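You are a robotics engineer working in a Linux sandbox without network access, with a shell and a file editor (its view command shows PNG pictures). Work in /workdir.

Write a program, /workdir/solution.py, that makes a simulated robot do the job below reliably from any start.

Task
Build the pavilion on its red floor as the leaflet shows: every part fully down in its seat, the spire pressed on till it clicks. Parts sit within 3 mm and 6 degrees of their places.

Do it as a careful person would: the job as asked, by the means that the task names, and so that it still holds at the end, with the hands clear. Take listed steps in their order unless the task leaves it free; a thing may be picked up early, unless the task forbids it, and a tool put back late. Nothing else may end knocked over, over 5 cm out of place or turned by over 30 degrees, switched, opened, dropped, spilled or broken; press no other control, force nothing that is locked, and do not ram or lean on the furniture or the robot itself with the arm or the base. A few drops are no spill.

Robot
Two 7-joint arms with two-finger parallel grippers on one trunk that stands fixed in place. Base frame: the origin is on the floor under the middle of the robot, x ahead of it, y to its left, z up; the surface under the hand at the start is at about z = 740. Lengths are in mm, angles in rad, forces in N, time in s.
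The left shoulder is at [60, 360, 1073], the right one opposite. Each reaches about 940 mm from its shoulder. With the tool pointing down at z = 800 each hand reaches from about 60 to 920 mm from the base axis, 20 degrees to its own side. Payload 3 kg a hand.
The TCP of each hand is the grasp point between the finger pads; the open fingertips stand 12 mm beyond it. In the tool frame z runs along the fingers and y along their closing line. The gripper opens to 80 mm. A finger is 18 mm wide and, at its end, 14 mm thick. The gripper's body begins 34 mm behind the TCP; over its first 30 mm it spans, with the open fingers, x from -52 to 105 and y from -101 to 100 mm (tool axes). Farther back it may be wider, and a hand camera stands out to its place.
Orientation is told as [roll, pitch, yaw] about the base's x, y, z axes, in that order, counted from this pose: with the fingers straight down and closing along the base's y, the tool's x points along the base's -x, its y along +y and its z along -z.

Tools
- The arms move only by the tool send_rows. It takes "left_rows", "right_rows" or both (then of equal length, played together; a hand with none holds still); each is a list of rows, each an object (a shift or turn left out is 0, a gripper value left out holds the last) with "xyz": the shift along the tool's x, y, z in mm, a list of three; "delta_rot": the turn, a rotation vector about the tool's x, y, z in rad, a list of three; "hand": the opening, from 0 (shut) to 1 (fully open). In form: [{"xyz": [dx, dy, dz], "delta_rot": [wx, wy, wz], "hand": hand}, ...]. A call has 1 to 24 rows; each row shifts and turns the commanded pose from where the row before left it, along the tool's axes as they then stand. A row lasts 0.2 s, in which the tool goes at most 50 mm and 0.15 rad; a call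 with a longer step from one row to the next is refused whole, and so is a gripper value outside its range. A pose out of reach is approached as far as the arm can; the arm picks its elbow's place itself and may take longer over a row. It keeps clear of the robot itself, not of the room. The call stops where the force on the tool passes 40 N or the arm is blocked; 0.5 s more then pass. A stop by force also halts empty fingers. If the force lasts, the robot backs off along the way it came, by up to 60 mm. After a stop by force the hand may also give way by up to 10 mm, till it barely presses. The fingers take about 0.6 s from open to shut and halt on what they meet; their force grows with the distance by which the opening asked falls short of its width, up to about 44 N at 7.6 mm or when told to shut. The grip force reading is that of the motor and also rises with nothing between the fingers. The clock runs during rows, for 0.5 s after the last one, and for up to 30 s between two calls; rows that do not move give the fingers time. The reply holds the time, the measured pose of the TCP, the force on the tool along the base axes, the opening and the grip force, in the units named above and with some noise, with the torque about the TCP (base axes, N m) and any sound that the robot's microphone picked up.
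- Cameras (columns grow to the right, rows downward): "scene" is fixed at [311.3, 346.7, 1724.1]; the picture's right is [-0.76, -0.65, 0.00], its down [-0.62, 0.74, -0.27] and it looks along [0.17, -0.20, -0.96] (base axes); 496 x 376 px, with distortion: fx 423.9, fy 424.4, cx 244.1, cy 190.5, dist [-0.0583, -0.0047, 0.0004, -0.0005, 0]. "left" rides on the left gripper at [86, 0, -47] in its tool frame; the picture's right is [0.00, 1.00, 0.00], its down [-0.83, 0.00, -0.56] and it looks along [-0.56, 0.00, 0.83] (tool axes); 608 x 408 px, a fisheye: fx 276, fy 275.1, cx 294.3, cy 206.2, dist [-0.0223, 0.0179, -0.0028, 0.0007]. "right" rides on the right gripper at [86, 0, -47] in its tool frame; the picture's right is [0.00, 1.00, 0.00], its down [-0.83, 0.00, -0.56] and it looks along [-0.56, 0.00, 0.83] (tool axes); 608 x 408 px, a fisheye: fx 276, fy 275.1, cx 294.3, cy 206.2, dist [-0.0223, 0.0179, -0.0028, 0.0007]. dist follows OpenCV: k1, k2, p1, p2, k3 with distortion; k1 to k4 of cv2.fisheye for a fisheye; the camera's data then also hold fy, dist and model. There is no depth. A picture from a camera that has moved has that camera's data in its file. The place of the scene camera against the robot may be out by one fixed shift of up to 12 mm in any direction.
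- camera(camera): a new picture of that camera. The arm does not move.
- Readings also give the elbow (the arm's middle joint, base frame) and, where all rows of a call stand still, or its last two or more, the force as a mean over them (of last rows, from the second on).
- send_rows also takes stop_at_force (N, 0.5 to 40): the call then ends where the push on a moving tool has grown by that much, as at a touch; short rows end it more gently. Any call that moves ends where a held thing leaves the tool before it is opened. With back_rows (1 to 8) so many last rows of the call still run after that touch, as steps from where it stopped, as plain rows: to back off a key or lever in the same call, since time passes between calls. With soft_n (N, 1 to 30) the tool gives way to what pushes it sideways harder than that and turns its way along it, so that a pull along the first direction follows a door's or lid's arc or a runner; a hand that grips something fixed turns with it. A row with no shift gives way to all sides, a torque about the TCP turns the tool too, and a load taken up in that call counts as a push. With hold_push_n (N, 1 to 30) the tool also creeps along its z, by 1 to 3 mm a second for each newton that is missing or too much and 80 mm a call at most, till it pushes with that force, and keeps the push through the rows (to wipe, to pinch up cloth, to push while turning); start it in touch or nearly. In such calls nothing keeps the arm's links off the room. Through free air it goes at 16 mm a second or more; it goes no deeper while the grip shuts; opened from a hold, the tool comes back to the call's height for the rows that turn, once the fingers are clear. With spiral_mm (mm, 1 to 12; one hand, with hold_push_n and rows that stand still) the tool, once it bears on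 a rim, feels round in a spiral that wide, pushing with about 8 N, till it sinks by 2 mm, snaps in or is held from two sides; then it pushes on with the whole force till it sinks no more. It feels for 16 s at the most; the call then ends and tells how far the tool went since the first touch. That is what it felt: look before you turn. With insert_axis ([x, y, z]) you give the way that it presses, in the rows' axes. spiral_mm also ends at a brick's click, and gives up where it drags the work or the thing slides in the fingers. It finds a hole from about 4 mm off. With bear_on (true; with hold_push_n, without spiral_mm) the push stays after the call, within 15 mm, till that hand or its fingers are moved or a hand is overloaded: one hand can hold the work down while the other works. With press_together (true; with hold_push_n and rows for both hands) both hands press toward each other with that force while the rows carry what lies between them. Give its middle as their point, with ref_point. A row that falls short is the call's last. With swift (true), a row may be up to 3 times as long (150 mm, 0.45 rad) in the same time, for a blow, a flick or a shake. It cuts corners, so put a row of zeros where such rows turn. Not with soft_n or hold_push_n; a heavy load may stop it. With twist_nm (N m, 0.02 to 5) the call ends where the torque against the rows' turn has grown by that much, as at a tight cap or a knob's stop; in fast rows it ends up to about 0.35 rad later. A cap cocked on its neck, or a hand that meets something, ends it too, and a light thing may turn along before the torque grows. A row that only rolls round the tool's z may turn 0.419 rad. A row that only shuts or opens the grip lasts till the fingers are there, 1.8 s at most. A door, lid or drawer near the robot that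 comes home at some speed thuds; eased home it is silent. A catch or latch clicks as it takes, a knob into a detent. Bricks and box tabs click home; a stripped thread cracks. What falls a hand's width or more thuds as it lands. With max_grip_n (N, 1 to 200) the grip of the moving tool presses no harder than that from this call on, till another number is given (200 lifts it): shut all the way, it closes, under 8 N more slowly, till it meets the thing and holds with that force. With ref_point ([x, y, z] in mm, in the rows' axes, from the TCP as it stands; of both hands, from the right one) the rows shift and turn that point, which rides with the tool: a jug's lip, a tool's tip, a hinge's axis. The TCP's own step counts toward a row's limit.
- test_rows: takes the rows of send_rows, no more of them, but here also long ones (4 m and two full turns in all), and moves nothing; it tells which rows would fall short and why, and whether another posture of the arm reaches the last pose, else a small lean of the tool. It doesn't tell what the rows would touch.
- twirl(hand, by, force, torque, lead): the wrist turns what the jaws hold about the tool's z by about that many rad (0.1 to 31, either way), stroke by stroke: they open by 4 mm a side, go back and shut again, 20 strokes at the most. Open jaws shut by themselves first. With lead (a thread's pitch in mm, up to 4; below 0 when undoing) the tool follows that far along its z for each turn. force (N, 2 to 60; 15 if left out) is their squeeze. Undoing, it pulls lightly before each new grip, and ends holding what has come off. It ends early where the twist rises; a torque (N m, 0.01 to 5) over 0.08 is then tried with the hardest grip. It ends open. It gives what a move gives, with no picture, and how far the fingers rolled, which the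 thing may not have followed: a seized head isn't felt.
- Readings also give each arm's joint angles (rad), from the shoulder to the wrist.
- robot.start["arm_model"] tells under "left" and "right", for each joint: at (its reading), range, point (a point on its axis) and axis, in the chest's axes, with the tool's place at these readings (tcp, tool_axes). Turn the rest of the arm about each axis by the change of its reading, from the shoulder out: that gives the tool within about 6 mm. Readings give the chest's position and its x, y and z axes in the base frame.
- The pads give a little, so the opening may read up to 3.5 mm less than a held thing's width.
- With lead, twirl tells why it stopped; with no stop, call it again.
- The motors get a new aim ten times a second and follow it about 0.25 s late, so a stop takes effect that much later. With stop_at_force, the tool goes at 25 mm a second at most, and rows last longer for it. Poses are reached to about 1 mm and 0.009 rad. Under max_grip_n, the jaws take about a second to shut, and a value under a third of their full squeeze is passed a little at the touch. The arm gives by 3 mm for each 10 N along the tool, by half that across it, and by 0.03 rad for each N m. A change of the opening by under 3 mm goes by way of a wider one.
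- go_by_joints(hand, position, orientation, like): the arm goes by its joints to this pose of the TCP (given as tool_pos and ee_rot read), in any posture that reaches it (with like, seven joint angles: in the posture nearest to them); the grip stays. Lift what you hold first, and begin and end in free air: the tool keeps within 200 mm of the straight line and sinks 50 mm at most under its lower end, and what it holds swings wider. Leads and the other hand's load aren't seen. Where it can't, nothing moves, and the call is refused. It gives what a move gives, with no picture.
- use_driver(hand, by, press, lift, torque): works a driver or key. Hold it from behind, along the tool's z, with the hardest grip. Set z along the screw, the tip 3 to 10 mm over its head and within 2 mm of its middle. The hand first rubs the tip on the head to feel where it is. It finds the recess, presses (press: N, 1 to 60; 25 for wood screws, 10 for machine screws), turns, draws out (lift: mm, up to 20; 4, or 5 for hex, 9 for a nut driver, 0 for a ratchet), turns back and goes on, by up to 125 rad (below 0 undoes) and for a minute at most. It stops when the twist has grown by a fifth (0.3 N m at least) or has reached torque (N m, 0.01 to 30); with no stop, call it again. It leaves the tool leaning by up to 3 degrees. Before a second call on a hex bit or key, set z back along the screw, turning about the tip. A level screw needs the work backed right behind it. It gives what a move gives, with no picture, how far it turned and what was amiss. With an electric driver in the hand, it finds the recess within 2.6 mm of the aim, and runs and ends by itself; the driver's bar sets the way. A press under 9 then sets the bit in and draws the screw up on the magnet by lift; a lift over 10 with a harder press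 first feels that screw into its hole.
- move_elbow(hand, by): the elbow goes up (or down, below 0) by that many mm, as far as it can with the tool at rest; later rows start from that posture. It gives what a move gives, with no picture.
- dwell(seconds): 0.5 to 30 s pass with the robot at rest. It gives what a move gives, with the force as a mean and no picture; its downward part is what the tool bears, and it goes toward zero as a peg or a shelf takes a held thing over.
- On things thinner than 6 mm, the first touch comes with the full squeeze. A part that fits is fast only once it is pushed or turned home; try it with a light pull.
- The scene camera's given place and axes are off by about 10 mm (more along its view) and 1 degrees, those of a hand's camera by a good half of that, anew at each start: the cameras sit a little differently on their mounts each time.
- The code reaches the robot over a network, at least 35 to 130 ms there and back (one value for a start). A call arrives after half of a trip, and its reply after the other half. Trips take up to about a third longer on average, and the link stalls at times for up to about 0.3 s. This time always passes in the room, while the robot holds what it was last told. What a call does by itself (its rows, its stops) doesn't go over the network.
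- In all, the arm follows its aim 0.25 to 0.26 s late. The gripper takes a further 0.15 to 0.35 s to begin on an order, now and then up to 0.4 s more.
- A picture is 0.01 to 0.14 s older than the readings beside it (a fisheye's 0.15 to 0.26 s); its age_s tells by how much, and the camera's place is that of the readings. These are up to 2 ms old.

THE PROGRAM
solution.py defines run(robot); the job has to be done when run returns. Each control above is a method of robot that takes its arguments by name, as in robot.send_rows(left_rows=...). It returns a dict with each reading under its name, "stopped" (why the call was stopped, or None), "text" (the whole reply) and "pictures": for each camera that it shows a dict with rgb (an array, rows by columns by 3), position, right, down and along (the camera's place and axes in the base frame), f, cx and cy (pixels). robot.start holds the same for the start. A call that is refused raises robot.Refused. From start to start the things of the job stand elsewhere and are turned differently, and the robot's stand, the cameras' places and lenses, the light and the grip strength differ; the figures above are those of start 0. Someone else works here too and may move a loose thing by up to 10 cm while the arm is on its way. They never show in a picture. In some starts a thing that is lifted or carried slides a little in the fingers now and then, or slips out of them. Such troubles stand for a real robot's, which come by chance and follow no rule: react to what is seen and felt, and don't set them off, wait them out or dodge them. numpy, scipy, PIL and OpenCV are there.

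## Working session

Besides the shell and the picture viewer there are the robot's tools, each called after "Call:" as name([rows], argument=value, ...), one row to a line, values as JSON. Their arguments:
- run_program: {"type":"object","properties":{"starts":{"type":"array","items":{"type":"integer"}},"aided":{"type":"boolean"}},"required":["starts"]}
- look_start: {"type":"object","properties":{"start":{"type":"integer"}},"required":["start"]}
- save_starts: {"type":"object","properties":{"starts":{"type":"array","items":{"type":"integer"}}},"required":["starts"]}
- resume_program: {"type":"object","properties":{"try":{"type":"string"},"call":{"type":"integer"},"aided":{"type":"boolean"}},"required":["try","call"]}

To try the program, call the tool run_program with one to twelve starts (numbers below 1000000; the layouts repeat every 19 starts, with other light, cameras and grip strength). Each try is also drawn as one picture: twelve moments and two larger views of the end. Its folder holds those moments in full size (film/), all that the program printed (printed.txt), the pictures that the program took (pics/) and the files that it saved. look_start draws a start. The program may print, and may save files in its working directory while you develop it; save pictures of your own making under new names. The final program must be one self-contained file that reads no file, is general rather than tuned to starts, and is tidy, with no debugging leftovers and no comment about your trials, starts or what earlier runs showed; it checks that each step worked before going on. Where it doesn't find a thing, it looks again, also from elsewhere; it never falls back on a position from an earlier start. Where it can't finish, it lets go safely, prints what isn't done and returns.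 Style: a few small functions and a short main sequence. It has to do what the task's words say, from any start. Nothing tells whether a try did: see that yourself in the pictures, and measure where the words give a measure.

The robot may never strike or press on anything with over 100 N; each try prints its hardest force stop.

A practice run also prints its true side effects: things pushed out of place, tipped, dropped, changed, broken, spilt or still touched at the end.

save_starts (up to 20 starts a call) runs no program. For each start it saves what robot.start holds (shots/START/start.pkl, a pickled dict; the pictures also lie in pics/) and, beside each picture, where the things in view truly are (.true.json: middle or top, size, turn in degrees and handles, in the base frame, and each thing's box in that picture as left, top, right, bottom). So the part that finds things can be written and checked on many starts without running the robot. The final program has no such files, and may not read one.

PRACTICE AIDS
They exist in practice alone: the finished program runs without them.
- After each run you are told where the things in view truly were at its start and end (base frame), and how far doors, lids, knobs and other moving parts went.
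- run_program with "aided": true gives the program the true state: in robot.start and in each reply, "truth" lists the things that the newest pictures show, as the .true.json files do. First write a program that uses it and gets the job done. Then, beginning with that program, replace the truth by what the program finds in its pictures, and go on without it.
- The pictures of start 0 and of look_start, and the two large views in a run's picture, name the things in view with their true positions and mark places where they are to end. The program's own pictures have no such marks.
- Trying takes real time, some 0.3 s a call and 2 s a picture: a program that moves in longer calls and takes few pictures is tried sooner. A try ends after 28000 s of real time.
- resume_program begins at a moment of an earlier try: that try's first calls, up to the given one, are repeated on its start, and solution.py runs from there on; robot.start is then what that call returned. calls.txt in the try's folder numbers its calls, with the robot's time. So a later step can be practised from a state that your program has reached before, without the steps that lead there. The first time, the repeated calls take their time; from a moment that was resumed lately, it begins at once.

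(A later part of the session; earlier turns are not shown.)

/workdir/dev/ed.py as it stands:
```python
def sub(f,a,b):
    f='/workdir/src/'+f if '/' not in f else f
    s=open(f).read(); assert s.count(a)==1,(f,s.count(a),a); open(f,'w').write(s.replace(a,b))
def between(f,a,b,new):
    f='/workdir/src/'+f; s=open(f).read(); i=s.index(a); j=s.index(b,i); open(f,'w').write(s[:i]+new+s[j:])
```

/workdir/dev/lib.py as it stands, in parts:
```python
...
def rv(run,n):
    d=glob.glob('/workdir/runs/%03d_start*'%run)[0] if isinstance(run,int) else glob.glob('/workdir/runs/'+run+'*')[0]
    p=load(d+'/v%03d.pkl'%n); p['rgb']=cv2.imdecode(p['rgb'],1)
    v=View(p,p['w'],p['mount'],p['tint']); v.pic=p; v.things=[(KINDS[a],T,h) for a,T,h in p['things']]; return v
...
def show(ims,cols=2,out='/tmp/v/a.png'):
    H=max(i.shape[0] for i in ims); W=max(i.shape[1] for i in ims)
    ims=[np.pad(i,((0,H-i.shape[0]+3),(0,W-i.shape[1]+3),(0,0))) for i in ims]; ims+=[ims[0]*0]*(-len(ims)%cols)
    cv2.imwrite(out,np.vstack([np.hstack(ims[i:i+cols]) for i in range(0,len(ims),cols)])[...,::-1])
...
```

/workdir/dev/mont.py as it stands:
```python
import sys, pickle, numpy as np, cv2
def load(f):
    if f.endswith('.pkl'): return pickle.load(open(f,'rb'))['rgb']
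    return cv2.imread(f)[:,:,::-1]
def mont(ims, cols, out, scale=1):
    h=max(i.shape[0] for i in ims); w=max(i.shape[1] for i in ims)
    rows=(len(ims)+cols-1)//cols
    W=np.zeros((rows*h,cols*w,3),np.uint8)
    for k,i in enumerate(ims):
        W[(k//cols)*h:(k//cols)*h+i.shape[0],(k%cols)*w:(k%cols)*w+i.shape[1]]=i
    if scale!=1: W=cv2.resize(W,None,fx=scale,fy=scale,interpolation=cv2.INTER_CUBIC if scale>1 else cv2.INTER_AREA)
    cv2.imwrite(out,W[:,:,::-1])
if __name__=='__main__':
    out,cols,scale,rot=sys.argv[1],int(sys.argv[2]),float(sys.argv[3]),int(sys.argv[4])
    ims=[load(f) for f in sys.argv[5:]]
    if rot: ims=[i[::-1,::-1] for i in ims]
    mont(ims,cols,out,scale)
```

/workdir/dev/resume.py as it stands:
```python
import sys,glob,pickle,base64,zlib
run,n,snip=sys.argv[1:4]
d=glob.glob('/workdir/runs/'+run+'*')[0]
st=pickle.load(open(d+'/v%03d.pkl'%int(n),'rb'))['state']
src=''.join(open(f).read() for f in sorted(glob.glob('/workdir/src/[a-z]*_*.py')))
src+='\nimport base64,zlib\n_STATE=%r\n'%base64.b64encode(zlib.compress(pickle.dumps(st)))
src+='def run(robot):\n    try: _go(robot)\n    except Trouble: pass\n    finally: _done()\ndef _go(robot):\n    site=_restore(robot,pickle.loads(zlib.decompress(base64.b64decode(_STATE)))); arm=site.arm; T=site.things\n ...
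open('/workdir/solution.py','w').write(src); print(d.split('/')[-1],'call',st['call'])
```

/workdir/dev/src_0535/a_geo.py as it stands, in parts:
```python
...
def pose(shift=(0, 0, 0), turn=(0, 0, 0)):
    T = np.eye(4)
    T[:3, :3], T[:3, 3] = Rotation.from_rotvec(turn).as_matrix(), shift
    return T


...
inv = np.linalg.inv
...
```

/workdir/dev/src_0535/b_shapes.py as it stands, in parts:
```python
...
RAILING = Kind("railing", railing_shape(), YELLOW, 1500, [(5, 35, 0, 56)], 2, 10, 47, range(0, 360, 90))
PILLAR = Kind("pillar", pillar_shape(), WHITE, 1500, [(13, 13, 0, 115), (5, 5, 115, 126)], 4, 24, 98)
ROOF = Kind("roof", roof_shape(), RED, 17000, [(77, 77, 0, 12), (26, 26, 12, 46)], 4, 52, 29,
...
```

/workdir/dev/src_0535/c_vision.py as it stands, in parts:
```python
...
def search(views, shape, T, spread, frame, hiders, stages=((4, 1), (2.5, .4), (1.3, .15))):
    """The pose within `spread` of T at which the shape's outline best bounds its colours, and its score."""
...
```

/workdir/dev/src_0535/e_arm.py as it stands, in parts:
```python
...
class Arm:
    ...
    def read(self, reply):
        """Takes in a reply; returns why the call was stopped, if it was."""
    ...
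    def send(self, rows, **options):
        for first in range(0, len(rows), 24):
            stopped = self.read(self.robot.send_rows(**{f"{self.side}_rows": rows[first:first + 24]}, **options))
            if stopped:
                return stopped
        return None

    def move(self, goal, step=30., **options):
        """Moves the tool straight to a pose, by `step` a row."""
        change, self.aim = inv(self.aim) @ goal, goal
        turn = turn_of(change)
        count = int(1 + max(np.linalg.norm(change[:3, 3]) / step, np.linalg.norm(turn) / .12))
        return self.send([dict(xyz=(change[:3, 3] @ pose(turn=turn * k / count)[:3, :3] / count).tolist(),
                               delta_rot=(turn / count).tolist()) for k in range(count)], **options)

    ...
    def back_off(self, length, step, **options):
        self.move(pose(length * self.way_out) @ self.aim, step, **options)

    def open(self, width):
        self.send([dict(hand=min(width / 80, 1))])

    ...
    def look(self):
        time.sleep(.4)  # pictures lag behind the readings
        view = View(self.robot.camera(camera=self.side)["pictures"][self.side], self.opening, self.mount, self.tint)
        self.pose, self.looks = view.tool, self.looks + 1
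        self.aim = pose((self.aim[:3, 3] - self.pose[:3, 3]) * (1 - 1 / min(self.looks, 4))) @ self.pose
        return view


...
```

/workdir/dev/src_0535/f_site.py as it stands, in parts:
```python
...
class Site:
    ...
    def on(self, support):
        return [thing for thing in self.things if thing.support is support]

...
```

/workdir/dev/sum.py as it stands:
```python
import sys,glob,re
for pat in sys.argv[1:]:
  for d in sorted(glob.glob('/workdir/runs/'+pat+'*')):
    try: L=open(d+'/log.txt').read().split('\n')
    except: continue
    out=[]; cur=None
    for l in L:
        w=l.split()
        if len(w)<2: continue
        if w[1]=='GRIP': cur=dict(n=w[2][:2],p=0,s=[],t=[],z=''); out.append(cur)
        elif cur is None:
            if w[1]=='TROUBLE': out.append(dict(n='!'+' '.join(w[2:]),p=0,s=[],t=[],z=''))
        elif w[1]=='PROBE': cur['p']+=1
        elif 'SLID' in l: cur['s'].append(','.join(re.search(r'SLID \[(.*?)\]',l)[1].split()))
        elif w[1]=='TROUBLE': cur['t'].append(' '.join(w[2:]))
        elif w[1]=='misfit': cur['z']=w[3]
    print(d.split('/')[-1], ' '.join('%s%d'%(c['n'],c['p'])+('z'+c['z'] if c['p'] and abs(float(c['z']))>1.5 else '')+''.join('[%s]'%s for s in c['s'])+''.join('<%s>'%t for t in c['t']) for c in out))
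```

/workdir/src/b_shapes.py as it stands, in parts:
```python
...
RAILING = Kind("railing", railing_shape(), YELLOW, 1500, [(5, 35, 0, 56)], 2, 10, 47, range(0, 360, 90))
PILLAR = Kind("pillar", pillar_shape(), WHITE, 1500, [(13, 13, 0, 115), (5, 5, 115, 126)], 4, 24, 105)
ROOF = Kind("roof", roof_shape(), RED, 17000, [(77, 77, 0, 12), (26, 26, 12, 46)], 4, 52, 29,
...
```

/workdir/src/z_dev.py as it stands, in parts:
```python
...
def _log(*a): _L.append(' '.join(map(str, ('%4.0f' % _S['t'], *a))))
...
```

Call:
run_program(starts=[129,137,133,134,127,128])

```text
start 129: the program ran to its end; ended at 1035 s after 311 calls; force stops 0; side effects: none; picture: runs/039_start129/film.png
truly, at the start (base frame, mm): pavilion floor middle [718.0, 249.0, 754.0], turned -26.0 degrees; foam pillar middle [617.0, 511.0, 811.0], turned -90.0 degrees; foam pillar middle [617.0, 439.0, 811.0], turned -90.0 degrees; foam pillar middle [727.0, 512.0, 811.0], turned -90.0 degrees; foam pillar middle [727.0, 440.0, 811.0], turned -90.0 degrees; foam railing middle [532.0, 510.0, 776.0], turned -90.0 degrees; foam railing middle [532.0, 438.0, 776.0], turned -90.0 degrees; flower urn middle [540.0, 227.0, 776.0], turned 11.0 degrees; pavilion roof middle [672.0, -34.0, 763.0], turned 30.0 degrees; onion dome middle [547.0, 141.0, 770.0], turned -99.0 degrees; spire middle [469.0, 246.0, 758.0], turned -91.0 degrees; drying block middle [617.0, 475.0, 751.0], turned -90.0 degrees; foam ladybird middle [557.0, -235.0, 749.0], turned -90.0 degrees; large petal ring middle [702.0, -240.0, 745.0], turned -82.0 degrees; leaf pair middle [472.0, -250.0, 746.0], turned -96.0 degrees; seed disc middle [557.0, -325.0, 746.0], turned -90.0 degrees
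truly, at the end (base frame, mm): pavilion floor middle [719.0, 248.0, 754.0], turned -26.0 degrees; foam pillar middle [610.0, 536.0, 765.0], turned 60.0 degrees; foam pillar middle [650.0, 223.0, 816.0], turned -115.0 degrees; foam pillar middle [723.0, 496.0, 811.0], turned -86.0 degrees; foam pillar middle [744.0, 179.0, 816.0], turned -26.0 degrees; foam railing middle [672.0, 270.0, 781.0], turned 154.0 degrees; foam railing middle [766.0, 225.0, 781.0], turned -26.0 degrees; flower urn middle [719.0, 247.0, 789.0], turned 15.0 degrees; pavilion roof middle [672.0, -34.0, 763.0], turned 30.0 degrees; onion dome middle [547.0, 141.0, 770.0], turned -99.0 degrees; spire middle [469.0, 246.0, 758.0], turned -91.0 degrees; drying block middle [615.0, 452.0, 751.0], turned -86.0 degrees; clock stalk middle [555.0, -450.0, 787.0], turned -90.0 degrees
Trouble: the pillar slipped out of the fingers
Trouble: the hand has no room for the pillar
Trouble: the hand has no room for the pillar
Trouble: the hand has no room for the pillar
Trouble: the hand has no room for the pillar
Trouble: the hand has no room for the pillar
Trouble: the hand has no room for the pillar
Trouble: the hand has no room for the pillar
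Not done: the pillar and what follows it are not in place
END 1034.7 311

start 137: the program ran to its end; ended at 597 s after 336 calls; force stops 0; side effects: none; picture: runs/039_start137/film.png
truly, at the start (base frame, mm): pavilion floor middle [705.0, 204.0, 754.0], turned -80.0 degrees; foam pillar middle [696.0, 448.0, 811.0], turned -83.0 degrees; foam pillar middle [705.0, 377.0, 811.0], turned -83.0 degrees; foam pillar middle [806.0, 462.0, 811.0], turned -83.0 degrees; foam pillar middle [814.0, 390.0, 811.0], turned -83.0 degrees; foam railing middle [612.0, 438.0, 776.0], turned -83.0 degrees; foam railing middle [621.0, 367.0, 776.0], turned -83.0 degrees; flower urn middle [569.0, 141.0, 776.0], turned 104.0 degrees; pavilion roof middle [773.0, -32.0, 763.0], turned 49.0 degrees; onion dome middle [595.0, -197.0, 770.0], turned 177.0 degrees; spire middle [632.0, -16.0, 758.0], turned 140.0 degrees; foam ladybird middle [607.0, -285.0, 749.0], turned -90.0 degrees; leaf pair middle [522.0, -300.0, 746.0], turned -96.0 degrees; drying block middle [701.0, 413.0, 751.0], turned -83.0 degrees; large petal ring middle [752.0, -290.0, 745.0], turned -82.0 degrees; seed disc middle [607.0, -375.0, 746.0], turned -90.0 degrees
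truly, at the end (base frame, mm): pavilion floor middle [706.0, 194.0, 754.0], turned -80.0 degrees; foam pillar middle [766.0, 152.0, 816.0], turned 10.0 degrees; foam pillar middle [646.0, 235.0, 816.0], turned -80.0 degrees; foam pillar middle [748.0, 254.0, 816.0], turned -80.0 degrees; foam pillar middle [664.0, 133.0, 816.0], turned -80.0 degrees; foam railing middle [697.0, 245.0, 781.0], turned -80.0 degrees; foam railing middle [715.0, 143.0, 781.0], turned -80.0 degrees; flower urn middle [705.0, 194.0, 789.0], turned 100.0 degrees; pavilion roof middle [706.0, 194.0, 891.0], turned 10.0 degrees; onion dome middle [706.0, 194.0, 932.0], turned -127.0 degrees; spire middle [706.0, 194.0, 970.0], turned 147.0 degrees; drying block middle [701.0, 413.0, 751.0], turned -83.0 degrees; leaflet middle [1006.0, 77.0, 873.0], turned -90.0 degrees
The pavilion is built.
END 596.5 336

start 133: the program ran to its end; ended at 623 s after 340 calls; force stops 0; side effects: none; picture: runs/039_start133/film.png
truly, at the start (base frame, mm): pavilion floor middle [445.0, 219.0, 754.0], turned -13.0 degrees; foam pillar middle [557.0, 453.0, 811.0], turned -90.0 degrees; foam pillar middle [557.0, 381.0, 811.0], turned -90.0 degrees; foam pillar middle [667.0, 453.0, 811.0], turned -90.0 degrees; foam pillar middle [667.0, 381.0, 811.0], turned -90.0 degrees; foam railing middle [472.0, 452.0, 776.0], turned -90.0 degrees; foam railing middle [472.0, 380.0, 776.0], turned -90.0 degrees; flower urn middle [609.0, 89.0, 776.0], turned 125.0 degrees; pavilion roof middle [409.0, 16.0, 763.0], turned -98.0 degrees; onion dome middle [403.0, -127.0, 770.0], turned -92.0 degrees; spire middle [563.0, -61.0, 758.0], turned -49.0 degrees; drying block middle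 [557.0, 417.0, 751.0], turned -90.0 degrees; foam ladybird middle [457.0, -285.0, 749.0], turned -90.0 degrees; large petal ring middle [602.0, -290.0, 745.0], turned -82.0 degrees; leaflet middle [838.0, 245.0, 873.0], turned -93.0 degrees; leaf pair middle [372.0, -300.0, 746.0], turned -96.0 degrees
truly, at the end (base frame, mm): pavilion floor middle [444.0, 219.0, 754.0], turned -13.0 degrees; foam pillar middle [506.0, 258.0, 816.0], turned -103.0 degrees; foam pillar middle [382.0, 179.0, 816.0], turned -102.0 degrees; foam pillar middle [405.0, 281.0, 816.0], turned -104.0 degrees; foam pillar middle [484.0, 156.0, 816.0], turned -13.0 degrees; foam railing middle [495.0, 207.0, 781.0], turned -13.0 degrees; flower urn middle [444.0, 218.0, 789.0], turned 127.0 degrees; pavilion roof middle [444.0, 219.0, 891.0], turned -103.0 degrees; onion dome middle [444.0, 219.0, 932.0], turned -61.0 degrees; spire middle [444.0, 219.0, 970.0], turned -48.0 degrees; clock stalk middle [455.0, -500.0, 787.0], turned -90.0 degrees; seed disc middle [457.0, -375.0, 746.0], turned -90.0 degrees; leaf pair middle [372.0, -300.0, 746.0], turned -96.0 degrees; drying block middle [573.0, 403.0, 751.0], turned -86.0 degrees; foam ladybird middle [457.0, -285.0, 749.0], turned -90.0 degrees
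The pavilion is built.
END 623.4 340

start 134: the program ran to its end; ended at 668 s after 412 calls; force stops 0; side effects: none; picture: runs/039_start134/film.png
truly, at the start (base frame, mm): pavilion floor middle [657.0, 224.0, 754.0], turned -142.0 degrees; foam pillar middle [627.0, 471.0, 811.0], turned -97.0 degrees; foam pillar middle [618.0, 400.0, 811.0], turned -97.0 degrees; foam pillar middle [736.0, 457.0, 811.0], turned -97.0 degrees; foam pillar middle [727.0, 386.0, 811.0], turned -97.0 degrees; foam railing middle [543.0, 482.0, 776.0], turned -97.0 degrees; foam railing middle [534.0, 410.0, 776.0], turned -97.0 degrees; flower urn middle [460.0, 260.0, 776.0], turned 124.0 degrees; pavilion roof middle [766.0, -31.0, 763.0], turned 86.0 degrees; onion dome middle [558.0, 55.0, 770.0], turned 79.0 degrees; spire middle [575.0, -13.0, 758.0], turned 131.0 degrees; drying block middle [623.0, 435.0, 751.0], turned -97.0 degrees; foam ladybird middle [557.0, -235.0, 749.0], turned -90.0 degrees; leaf pair middle [472.0, -250.0, 746.0], turned -96.0 degrees; large petal ring middle [702.0, -240.0, 745.0], turned -82.0 degrees; seed disc middle [557.0, -325.0, 746.0], turned -90.0 degrees
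truly, at the end (base frame, mm): pavilion floor middle [663.0, 222.0, 754.0], turned -143.0 degrees; foam pillar middle [735.0, 212.0, 816.0], turned -54.0 degrees; foam pillar middle [590.0, 232.0, 816.0], turned -144.0 degrees; foam pillar middle [653.0, 149.0, 816.0], turned -53.0 degrees; foam pillar middle [672.0, 295.0, 816.0], turned -53.0 degrees; foam railing middle [705.0, 253.0, 781.0], turned -143.0 degrees; foam railing middle [621.0, 191.0, 781.0], turned -143.0 degrees; flower urn middle [663.0, 222.0, 789.0], turned 130.0 degrees; pavilion roof middle [662.0, 221.0, 891.0], turned 37.0 degrees; onion dome middle [662.0, 221.0, 932.0], turned 111.0 degrees; spire middle [662.0, 221.0, 970.0], turned 123.0 degrees; leaflet middle [936.0, 314.0, 873.0], turned -103.0 degrees; drying block middle [623.0, 435.0, 751.0], turned -97.0 degrees; clock stalk middle [555.0, -450.0, 787.0], turned -90.0 degrees
Trouble: the railing does not go into its seat
The pavilion is built.
END 667.5 412

start 127: the program ran to its end; ended at 596 s after 330 calls; force stops 0; side effects: none; picture: runs/039_start127/film.png
truly, at the start (base frame, mm): pavilion floor middle [556.0, 235.0, 754.0], turned -72.0 degrees; foam pillar middle [569.0, 464.0, 811.0], turned -91.0 degrees; foam pillar middle [568.0, 393.0, 811.0], turned -91.0 degrees; foam pillar middle [679.0, 462.0, 811.0], turned -91.0 degrees; foam pillar middle [678.0, 390.0, 811.0], turned -91.0 degrees; foam railing middle [484.0, 466.0, 776.0], turned -91.0 degrees; foam railing middle [483.0, 394.0, 776.0], turned -91.0 degrees; flower urn middle [346.0, 51.0, 776.0], turned 168.0 degrees; pavilion roof middle [483.0, -61.0, 763.0], turned -82.0 degrees; onion dome middle [391.0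, 163.0, 770.0], turned -32.0 degrees; spire middle [617.0, -33.0, 758.0], turned 156.0 degrees; drying block middle [569.0, 429.0, 751.0], turned -91.0 degrees; foam ladybird middle [457.0, -285.0, 749.0], turned -90.0 degrees
truly, at the end (base frame, mm): pavilion floor middle [556.0, 235.0, 754.0], turned -72.0 degrees; foam pillar middle [589.0, 300.0, 816.0], turned -73.0 degrees; foam pillar middle [522.0, 170.0, 816.0], turned -73.0 degrees; foam pillar middle [621.0, 202.0, 816.0], turned 17.0 degrees; foam pillar middle [490.0, 269.0, 816.0], turned -73.0 degrees; foam railing middle [539.0, 285.0, 781.0], turned 107.0 degrees; foam railing middle [572.0, 186.0, 781.0], turned -72.0 degrees; flower urn middle [556.0, 236.0, 789.0], turned 171.0 degrees; pavilion roof middle [555.0, 234.0, 891.0], turned -72.0 degrees; onion dome middle [556.0, 234.0, 932.0], turned -59.0 degrees; spire middle [556.0, 234.0, 970.0], turned 163.0 degrees; drying block middle [580.0, 408.0, 751.0], turned -83.0 degrees; clock stalk middle [455.0, -500.0, 787.0], turned -90.0 degrees; seed disc middle [457.0, -375.0, 746.0], turned -90.0 degrees; leaf pair middle [372.0, -300.0, 746.0], turned -96.0 degrees; leaflet middle [875.0, 236.0, 873.0], turned -91.0 degrees
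The pavilion is built.
END 596.4 330

start 128: the program ran to its end; ended at 603 s after 330 calls; force stops 0; side effects: none; picture: runs/039_start128/film.png
truly, at the start (base frame, mm): pavilion floor middle [754.0, 181.0, 754.0], turned -180.0 degrees; foam pillar middle [588.0, 437.0, 811.0], turned -81.0 degrees; foam pillar middle [599.0, 365.0, 811.0], turned -81.0 degrees; foam pillar middle [697.0, 453.0, 811.0], turned -81.0 degrees; foam pillar middle [708.0, 382.0, 811.0], turned -81.0 degrees; foam railing middle [504.0, 424.0, 776.0], turned -81.0 degrees; foam railing middle [515.0, 353.0, 776.0], turned -81.0 degrees; flower urn middle [549.0, -219.0, 776.0], turned 89.0 degrees; pavilion roof middle [569.0, -14.0, 763.0], turned -28.0 degrees; onion dome middle [536.0, 249.0, 770.0], turned -17.0 degrees; spire middle [617.0, -156.0, 758.0], turned -44.0 degrees; drying block middle [594.0, 401.0, 751.0], turned -81.0 degrees; foam ladybird middle [557.0, -285.0, 749.0], turned -90.0 degrees; leaf pair middle [472.0, -300.0, 746.0], turned -96.0 degrees; large petal ring middle [702.0, -290.0, 745.0], turned -82.0 degrees; seed disc middle [557.0, -375.0, 746.0], turned -90.0 degrees
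truly, at the end (base frame, mm): pavilion floor middle [746.0, 180.0, 754.0], turned -180.0 degrees; foam pillar middle [694.0, 128.0, 816.0], turned -90.0 degrees; foam pillar middle [797.0, 232.0, 816.0], turned -90.0 degrees; foam pillar middle [798.0, 128.0, 816.0], turned -91.0 degrees; foam pillar middle [694.0, 232.0, 816.0], turned -179.0 degrees; foam railing middle [798.0, 180.0, 781.0], turned 0.0 degrees; foam railing middle [694.0, 180.0, 781.0], turned 0.0 degrees; flower urn middle [745.0, 180.0, 789.0], turned 89.0 degrees; pavilion roof middle [746.0, 180.0, 891.0], turned 0.0 degrees; onion dome middle [746.0, 181.0, 932.0], turned 12.0 degrees; spire middle [746.0, 181.0, 970.0], turned -44.0 degrees; leaflet middle [952.0, 191.0, 873.0], turned -90.0 degrees; leaf pair middle [472.0, -300.0, 746.0], turned -96.0 degrees; drying block middle [594.0, 401.0, 751.0], turned -81.0 degrees; clock stalk middle [555.0, -500.0, 787.0], turned -90.0 degrees
The pavilion is built.
END 603.0 330
```

```bash
cd /workdir; python dev/sum.py 039 | cut -c1-260; n=$(grep -n "slipped out" runs/039_start129/log.txt | head -1 | cut -d: -f1); sed -n "$((n-12)),$((n+1))p" runs/039_start129/log.txt | cut -c1-150; grep -m2 -A1 SEEK runs/039_start129/log.txt | cut -c1-170; for s in 129 137 133; do grep -A12 "GRIP pillar" runs/039_start$s/log.txt | grep closed | cut -c1-20 | tr '\n' ' '; done
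```

```text
039_start127 ur1 ra0 ra1 ra1 pi1 pi1 pi1 pi1 ro1 do1 sp1
039_start128 ur1[0.9,0.,-0.7] ur0 ra1 ra1 pi1 pi1 pi1 pi1 ro1 do1 sp1
039_start129 ur1 ra0 ra1 ra1[0.3,-0.1,8.] pi1 pi1 pi0<the pillar slipped out of the fingers> pi0<the hand has no room for the pillar> pi0<the hand has no room for the pillar> pi0<the hand has no room for the pillar> pi0<the hand has no room for the pillar> pi0
039_start133 ur1 ra0 ra1[0.4,-0.,-0.8] ra1 pi1 pi1 pi1 pi1 ro1 do1 sp1
039_start134 ur1 ra12[2.1,-0.4,1.3][0.1,-0.3,4.8]<the railing does not go into its seat> ra8z2.3[2.3,-0.4,-1.8] pi1 pi1 pi1 pi1 ro1 do1 sp1
039_start137 ur1 ur0 ra1 ra2 pi1 pi1 pi1 pi1 ro1 do1 sp1
 358   REPLY the force on the tool changed by a [] F [-0.8  0.1  0. ] w 22.2
 358   misfit 1.14 -0.1 0.003 [-0.3 -1.1]
 362   v61 spot floor 0.90 d [ 0.3 -0.1  0.   0.   0.   0. ] [719.7 247.3 740. ]
 362   v61 spot pillar 0.80 d [ 0.1  0.3  0.   0.   0.  -0.1] [744.4 178.2 753. ]
 362 GRIP pillar 0.0 at [613.  487.7 748. ] tilt 0 h [ -0.   0. 105.] 24 True yaw,pitch [63.8 -0.   0. ]
 376   swing [613.  487.7 936. ] err 0.8
 376   v62 spot pillar 0.77 d [ 0.   1.1  0.   0.   0.  -0. ] [613.  488.7 748. ]
 380   v63 spot pillar 0.85 d [-0.1 -0.   0.   0.   0.   0.1] [612.9 488.7 748. ]
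 383   v64 spot pillar 0.95 d [ 0.2 -0.2  0.   0.   0.  -0.2] [613.1 488.5 748. ]
 388   closed 22.3 [0.2 0.3 0.2]
 388   v65 spot pillar 0.94 d [ 0.1 -0.2  0.   0.   0.  -0.2] [613.2 488.4 748. ]
 392   REPLY the held thing left the tool; the  [] F [-0.1 -1.1 -0.5] w 0.4
 392 TROUBLE the pillar slipped out of the fingers
 401   swing [ 480.  300. 1080.] err 1.1
 451 SEEK pillar [623.3 476.6 785.6] tilt 108
 451 GRIP pillar 595.5 at [623.3 476.6 785.6] tilt 108 h [ 0.  0. 42.] 24 True yaw,pitch [-76.8 -16.6  45.8]
--
 542 SEEK pillar [623.  476.5 785.6] tilt 108
 542 GRIP pillar 602.1 at [623.  476.5 785.6] tilt 108 h [ 0.  0. 42.] 24 True yaw,pitch [-76.9 -16.6  44. ]
 283   closed 21.7 [  330   closed 22.2 [  388   closed 22.3 [  272   closed 21.9 [  319   closed 21.6 [  366   closed 22.4 [  419   closed 22.4 [  317   closed 21.7 [  363   closed 22.5 [  415   closed 22.1 [  460   closed 22.2 [ 
```

```bash
cd /workdir; cat > /tmp/e.py <<'EOF'
exec(open('/workdir/dev/ed.py').read())
sub('b_shapes.py','4, 24, 105)','4, 24, 98)')
EOF
python /tmp/e.py; cat > /tmp/snip.py <<'EOF'
part=site.on(arm)[0]
def st(tag):
    arm.send([{}]*3); _log(tag, arm.pose[:3,3], 'F', arm.force, 'w', arm.opening)
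st('start'); arm.look()
arm.open(32); st('open'); arm.look()
for k in range(5):
    arm.back_off(-2,2); st('down%d'%k); arm.look()
arm.back_off(60,8); st('up'); arm.look()
EOF
python dev/resume.py 036_start129 80 /tmp/snip.py; grep -n "^33[0-9]\.\| 33[0-9]\.[0-9] s" runs/036_start137/calls.txt | head
```

```text
036_start129 call 241
184:184 330.0 s send_rows
185:185 332.7 s send_rows
186:186 333.8 s send_rows
187:187 334.7 s send_rows
188:188 336.5 s send_rows
189:189 336.9 s camera
190:190 338.5 s send_rows
```

Call:
resume_program(try="036_start129", call=244)

```text
start 129: the program ran to its end; ended at 478 s after 24 calls; force stops 0; side effects: pv pillar2 is still touched; picture: runs/040_start129/film.png
truly, at the start (base frame, mm): pavilion floor middle [718.0, 249.0, 754.0], turned -26.0 degrees; foam pillar middle [617.0, 511.0, 811.0], turned -90.0 degrees; foam pillar middle [617.0, 439.0, 811.0], turned -90.0 degrees; foam pillar middle [727.0, 512.0, 811.0], turned -90.0 degrees; foam pillar middle [727.0, 440.0, 811.0], turned -90.0 degrees; foam railing middle [532.0, 510.0, 776.0], turned -90.0 degrees; foam railing middle [532.0, 438.0, 776.0], turned -90.0 degrees; flower urn middle [540.0, 227.0, 776.0], turned 11.0 degrees; pavilion roof middle [672.0, -34.0, 763.0], turned 30.0 degrees; onion dome middle [547.0, 141.0, 770.0], turned -99.0 degrees; spire middle [469.0, 246.0, 758.0], turned -91.0 degrees; drying block middle [617.0, 475.0, 751.0], turned -90.0 degrees; foam ladybird middle [557.0, -235.0, 749.0], turned -90.0 degrees; large petal ring middle [702.0, -240.0, 745.0], turned -82.0 degrees; leaf pair middle [472.0, -250.0, 746.0], turned -96.0 degrees; seed disc middle [557.0, -325.0, 746.0], turned -90.0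 degrees
truly, at the end (base frame, mm): pavilion floor middle [717.0, 249.0, 754.0], turned -25.0 degrees; foam pillar middle [786.0, 273.0, 816.0], turned 65.0 degrees; foam pillar middle [648.0, 224.0, 816.0], turned -116.0 degrees; foam pillar middle [690.0, 317.0, 867.0], turned 153.0 degrees; foam pillar middle [741.0, 180.0, 816.0], turned -115.0 degrees; foam railing middle [670.0, 272.0, 781.0], turned -25.0 degrees; foam railing middle [764.0, 227.0, 781.0], turned -26.0 degrees; flower urn middle [717.0, 249.0, 789.0], turned 15.0 degrees; pavilion roof middle [672.0, -34.0, 763.0], turned 30.0 degrees; onion dome middle [547.0, 141.0, 770.0], turned -99.0 degrees; spire middle [469.0, 246.0, 758.0], turned -91.0 degrees; drying block middle [616.0, 453.0, 751.0], turned -86.0 degrees; leaflet middle [959.0, 203.0, 873.0], turned -94.0 degrees; clock stalk middle [555.0, -450.0, 787.0], turned -90.0 degrees
END 477.2 265
```

```bash
cd /workdir; cut -c1-130 runs/040_start129/log.txt; cat > /tmp/s.py <<'EOF'
exec(open('/workdir/dev/lib.py').read())
ims=[]
for n in range(1,9):
    v=rv(sys.argv[1],n); im=v.pic['rgb'][::-1,::-1][0:240,245:405]; im=(255*(im/255.)**.6).astype(np.uint8); ims.append(cv2.resize(im,None,fx=1.25,fy=1.25,interpolation=cv2.INTER_CUBIC))
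show(ims,8)
EOF
python /tmp/s.py 040
```

```text
 458 start [693.8 321.3 854.3] F [ 0.2 -0.6 -0.5] w 17.9
 461 open [693.8 321.3 854.3] F [-0.3  0.   0. ] w 31.9
 463 down0 [694.2 321.3 854. ] F [0.3 0.2 2.9] w 31.9
 466 down1 [694.2 321.2 853.9] F [0.6 0.2 7.4] w 31.9
 468 down2 [694.9 320.3 854. ] F [-1.1 -0.2  8.8] w 31.9
 471 down3 [695.5 320.2 853.8] F [ 0.   0.7 12.3] w 32.0
 473 down4 [695.9 320.1 853.8] F [-1.8  0.7 16.7] w 32.0
 477 up [693.9 321.  905.4] F [-0.8  0.1 -1. ] w 31.9
```

View /tmp/v/a.png

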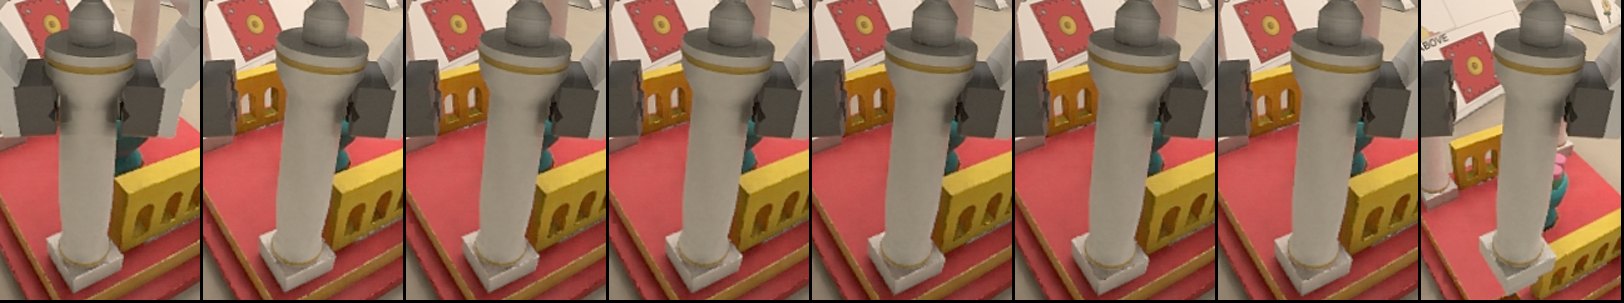

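```bash
cd /workdir; cat > dev/t35.py <<'EOF'
import glob,re,collections,numpy as np,sys
C=collections.defaultdict(lambda:[0,[],[]])
for d in sorted(glob.glob('/workdir/runs/0*')):
    b=int(d.split('/')[-1][:3])
    if not (int(sys.argv[1])<=b<=int(sys.argv[2])): continue
    try: L=open(d+'/log.txt').read().split('\n')
    except: continue
    if not any('mount' in l for l in L): continue
    kind=None; tag=d.split('start')[-1]; first=False
    for l in L:
        w=l.split()
        if len(w)<2: continue
        if w[1]=='GRIP': kind=w[2]; first=True
        if w[1]=='closed' and kind: C[kind][0]+=1
        if 'SLID' in l:
            v=[float(x) for x in re.search(r'SLID \[(.*?)\]',l)[1].split()]
            if abs(v[2])>2: C[kind][1].append('%s:%.1f/%.1f%s'%(tag,v[2],v[1],'' if first else '*'))
        if len(w)>2 and w[2]=='held': first=False
        if 'left the tool' in l: C[kind][2].append(tag+('' if first else '*'))
for k,(n,s,o) in C.items(): print(k,n,'slides',len(s),' '.join(s),'| outs',o)
EOF
python dev/t35.py 20 36; grep -l "pillar does not sit" runs/*/log.txt
```

```text
urn 132 slides 0  | outs ['58*', '104*', '128*']
railing 244 slides 4 63:2.2/0.0* 104:7.4/-0.1 133:9.8/0.0 133:2.8/-0.0* | outs ['63', '84*']
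pillar 402 slides 25 25:3.9/0.0 58:2.6/0.7 71:3.8/-0.2 72:2.1/0.5 75:3.5/-0.1 78:3.0/-0.5 82:2.7/0.2 82:3.0/0.1 90:3.7/-0.2 90:2.4/0.1* 91:2.8/-0.1 91:3.4/-0.5* 93:2.4/-0.5 93:3.0/-0.0 117:4.7/0.0 127:3.0/0.5 127:2.8/0.3 133:3.0/-0.7 133:2.7/-1.0 128:4.3/-0.2 129:4.4/1.3 134:4.3/-0.7 137:2.4/2.3 137:2.3/0.1* 137:3.2/0.7* | outs ['131']
roof 99 slides 6 84:5.1/0.3* 90:6.5/-0.2* 91:3.2/0.3 91:5.6/-0.2* 95:4.1/-0.1* 117:4.7/-0.1* | outs ['25', '68', '129*']
dome 104 slides 2 62:-2.3/0.0 115:2.5/-0.0* | outs ['62*', '85*', '85']
spire 99 slides 1 25:3.7/-0.0 | outs ['25*', '25*']
runs/029_start78/log.txt
runs/036_start129/log.txt
runs/036_start137/log.txt
```

```bash
cd /workdir; grep -B8 -A2 "left the tool" runs/036_start131/log.txt | cut -c1-140; cat > /tmp/head.py <<'EOF'
part=site.on(arm)[0]; H=arm.pose.copy()
def st(tag):
    arm.send([{}]*3); _log(tag, (inv(H)@arm.pose)[:3,3], 'F', arm.force@H[:3,:3], 'w', arm.opening)
def go(T,step=3,**k): arm.move(H@T,step,**k)
def test(tag):
    go(np.eye(4)); go(pose((0,0,4))); st('TEST '+tag); arm.look(); free=arm.force[2]<2; go(np.eye(4)); return free
def about(p,turn): return pose(p)@pose(turn=turn)@pose(-np.array(p))
EOF
cat /tmp/head.py - > /tmp/snip.py <<'EOF'
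arm.open(32); test('open')
D=pose((0,0,6))
def e_pitch():
    for a in (.3,-.3): go(D@about((0,0,-8),(0,a,0))); st(' pitch')
def e_roll():
    for a in (.2,-.2): go(D@about((0,0,-8),(a,0,0))); st(' roll')
def e_x():
    for a in (8,-8): go(D@pose((a,0,0))); st(' x')
def e_twist():
    for a in (.5,-.5): go(D@about((0,0,0),(0,0,a))); st(' twist')
def e_hard():
    go(pose((0,0,18))); st(' hard')
for e in (e_pitch,e_roll,e_twist,e_x,e_hard):
    go(D); e()
    if test(e.__name__): break
arm.back_off(60,8); st('up'); arm.look()
EOF
python dev/resume.py 036_start129 80 /tmp/snip.py
```

```text
 354   misfit 0.43 0.1 0.002 [-0.1 -0.4]
 358   v66 spot floor 0.68 d [-1.1 -1.1  0.   0.   0.   1. ] [671.6 246.5 740. ]
 358   v66 spot pillar 0.69 d [-0.3 -0.3  0.   0.   0.   0.1] [643.6 179.7 753. ]
 358 GRIP pillar 0.1 at [788.7 502.5 748. ] tilt 0 h [ 0.  0. 98.] 24 True yaw,pitch [68.3 -0.   0. ]
 366   swing [788.7 502.5 936. ] err 1.3
 366   v67 spot pillar 0.63 d [-0.4  0.2  0.   0.   0.   0.3] [788.3 502.7 748. ]
 370   v68 spot pillar 0.76 d [ 0.2  0.2  0.   0.   0.  -0.3] [788.5 502.9 748. ]
 374   v69 spot pillar 0.90 d [-0.   0.1  0.   0.   0.   0.6] [788.4 503.  748. ]
 378   REPLY the held thing left the tool; the  [] F [-0.2  0.2  0.4] w 18.1
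 379   closed 18.1 [-0.2  0.3 -0.5]
 379   v70 spot pillar 0.95 d [-0.1 -0.1  0.   0.   0.   0.1] [788.4 502.9 748. ]
036_start129 call 241
```

Call:
resume_program(try="036_start129", call=244)

```text
start 129: the program ran to its end; ended at 478 s after 20 calls; force stops 0; side effects: none; picture: runs/041_start129/film.png
truly, at the start (base frame, mm): pavilion floor middle [718.0, 249.0, 754.0], turned -26.0 degrees; foam pillar middle [617.0, 511.0, 811.0], turned -90.0 degrees; foam pillar middle [617.0, 439.0, 811.0], turned -90.0 degrees; foam pillar middle [727.0, 512.0, 811.0], turned -90.0 degrees; foam pillar middle [727.0, 440.0, 811.0], turned -90.0 degrees; foam railing middle [532.0, 510.0, 776.0], turned -90.0 degrees; foam railing middle [532.0, 438.0, 776.0], turned -90.0 degrees; flower urn middle [540.0, 227.0, 776.0], turned 11.0 degrees; pavilion roof middle [672.0, -34.0, 763.0], turned 30.0 degrees; onion dome middle [547.0, 141.0, 770.0], turned -99.0 degrees; spire middle [469.0, 246.0, 758.0], turned -91.0 degrees; drying block middle [617.0, 475.0, 751.0], turned -90.0 degrees; foam ladybird middle [557.0, -235.0, 749.0], turned -90.0 degrees; large petal ring middle [702.0, -240.0, 745.0], turned -82.0 degrees; leaf pair middle [472.0, -250.0, 746.0], turned -96.0 degrees; seed disc middle [557.0, -325.0, 746.0], turned -90.0 degrees
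truly, at the end (base frame, mm): pavilion floor middle [717.0, 250.0, 754.0], turned -26.0 degrees; foam pillar middle [786.0, 274.0, 816.0], turned 64.0 degrees; foam pillar middle [648.0, 225.0, 816.0], turned -116.0 degrees; foam pillar middle [692.0, 319.0, 816.0], turned 154.0 degrees; foam pillar middle [741.0, 181.0, 816.0], turned -115.0 degrees; foam railing middle [670.0, 273.0, 781.0], turned -25.0 degrees; foam railing middle [764.0, 228.0, 781.0], turned -26.0 degrees; flower urn middle [717.0, 250.0, 789.0], turned 15.0 degrees; pavilion roof middle [672.0, -34.0, 763.0], turned 30.0 degrees; onion dome middle [547.0, 141.0, 770.0], turned -99.0 degrees; spire middle [469.0, 246.0, 758.0], turned -91.0 degrees; drying block middle [616.0, 453.0, 751.0], turned -86.0 degrees; leaflet middle [959.0, 203.0, 873.0], turned -94.0 degrees; clock stalk middle [555.0, -450.0, 787.0], turned -90.0 degrees
END 477.0 261
```

```bash
cd /workdir; cut -c1-130 runs/041_start129/log.txt
```

```text
 461 TEST open [-0.8  0.9  0.4] F [ 0.   0.3 -6.5] w 31.9
 466  pitch [ 2.2 -0.7  8.4] F [0.2 0.5 1.1] w 31.9
 469  pitch [-2.  -1.2  8.1] F [-0.   0.2  0.2] w 31.9
 472 TEST e_pitch [ 0.3 -1.4  6.9] F [-0.   0.7  0.2] w 31.9
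 477 up [  0.1  -1.3 -59.2] F [ 0.2  0.2 -0.9] w 31.9
```

```bash
cd /workdir; n=$(grep -n "does not sit right" runs/029_start78/log.txt | head -1 | cut -d: -f1); sed -n "$((n-9)),$((n))p" runs/029_start78/log.txt | cut -c1-130; t=$(sed -n "${n}p" runs/029_start78/log.txt | awk '{print $1}'); awk -v t=$t '$2>t-9 && $2<t+1' runs/029_start78/calls.txt; cat /tmp/head.py - > /tmp/snip.py <<'EOF'
arm.open(32); test('open')
D=pose((0,0,4))
for a in (.1,.2,.3,-.2,-.3):
    go(D); go(D@about((0,0,-8),(0,a,0))); st(' pitch %.1f'%a)
    if test(str(a)): break
arm.back_off(60,8); st('up'); arm.look()
EOF
python dev/resume.py 036_start137 61 /tmp/snip.py
```

```text
 232   v46 spot floor 0.91 d [-0.  -0.2  0.   0.   0.   0. ] [648.1 232.8 740. ]
 232   misfit 0.88 10.4 0.002 [ 0.8 -0.3]
 234   v47 held pillar
 234   v47 spot floor 0.87 d [-0.   0.1  0.   0.   0.  -0.1] [648.1 232.9 740. ]
 234   misfit 0.65 0.8 0.003 [ 0.6 -0.2]
 237   PROBE F [-0.3 -0.8  1.5] [-0.5 -1.3 -0.5]
 240   REPLY the force on the tool changed by a [] F [ 0.2 -0.4  0. ] w 17.6
 240   misfit 1.03 -0.6 0.003 [-0.2 -1. ]
 244   v48 spot pillar 0.21 d [ 9.  -6.   0.   0.   0.  -2.9] [703.7 283.9 753. ]
 244 TROUBLE the pillar does not sit right
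134 236.4 s send_rows
135 237.2 s send_rows
136 240.3 s send_rows
137 241.7 s send_rows
138 243.5 s send_rows
139 244.0 s camera
036_start137 call 182
```

Call:
resume_program(try="036_start137", call=185)

```text
start 137: the program ran to its end; ended at 351 s after 18 calls; force stops 0; side effects: none; picture: runs/042_start137/film.png
truly, at the start (base frame, mm): pavilion floor middle [705.0, 204.0, 754.0], turned -80.0 degrees; foam pillar middle [696.0, 448.0, 811.0], turned -83.0 degrees; foam pillar middle [705.0, 377.0, 811.0], turned -83.0 degrees; foam pillar middle [806.0, 462.0, 811.0], turned -83.0 degrees; foam pillar middle [814.0, 390.0, 811.0], turned -83.0 degrees; foam railing middle [612.0, 438.0, 776.0], turned -83.0 degrees; foam railing middle [621.0, 367.0, 776.0], turned -83.0 degrees; flower urn middle [569.0, 141.0, 776.0], turned 104.0 degrees; pavilion roof middle [773.0, -32.0, 763.0], turned 49.0 degrees; onion dome middle [595.0, -197.0, 770.0], turned 177.0 degrees; spire middle [632.0, -16.0, 758.0], turned 140.0 degrees; foam ladybird middle [607.0, -285.0, 749.0], turned -90.0 degrees; leaf pair middle [522.0, -300.0, 746.0], turned -96.0 degrees; drying block middle [701.0, 413.0, 751.0], turned -83.0 degrees; large petal ring middle [752.0, -290.0, 745.0], turned -82.0 degrees; seed disc middle [607.0, -375.0, 746.0], turned -90.0 degrees
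truly, at the end (base frame, mm): pavilion floor middle [702.0, 196.0, 754.0], turned -81.0 degrees; foam pillar middle [696.0, 448.0, 811.0], turned -83.0 degrees; foam pillar middle [642.0, 239.0, 816.0], turned -81.0 degrees; foam pillar middle [806.0, 462.0, 811.0], turned -83.0 degrees; foam pillar middle [658.0, 137.0, 816.0], turned -79.0 degrees; foam railing middle [694.0, 248.0, 781.0], turned -81.0 degrees; foam railing middle [710.0, 145.0, 781.0], turned -81.0 degrees; flower urn middle [701.0, 195.0, 789.0], turned 98.0 degrees; pavilion roof middle [773.0, -32.0, 763.0], turned 49.0 degrees; onion dome middle [595.0, -197.0, 770.0], turned 177.0 degrees; spire middle [632.0, -16.0, 758.0], turned 140.0 degrees; drying block middle [701.0, 413.0, 751.0], turned -83.0 degrees; leaflet middle [1006.0, 77.0, 873.0], turned -90.0 degrees
END 350.6 200
```

```bash
cd /workdir; cut -c1-130 runs/042_start137/log.txt
```

```text
 337 TEST open [0.3 1.3 0.6] F [-0.5 -0.1 -5.8] w 32.4
 343  pitch 0.1 [ 0.9 -0.3  7.5] F [-0.8  0.6 -0.1] w 32.2
 346 TEST 0.1 [-0.1 -1.7  7.7] F [ 0.4 -1.6 -0.5] w 32.2
 351 up [  0.5  -0.9 -58.4] F [-0.4  0.4  0.6] w 32.2
```

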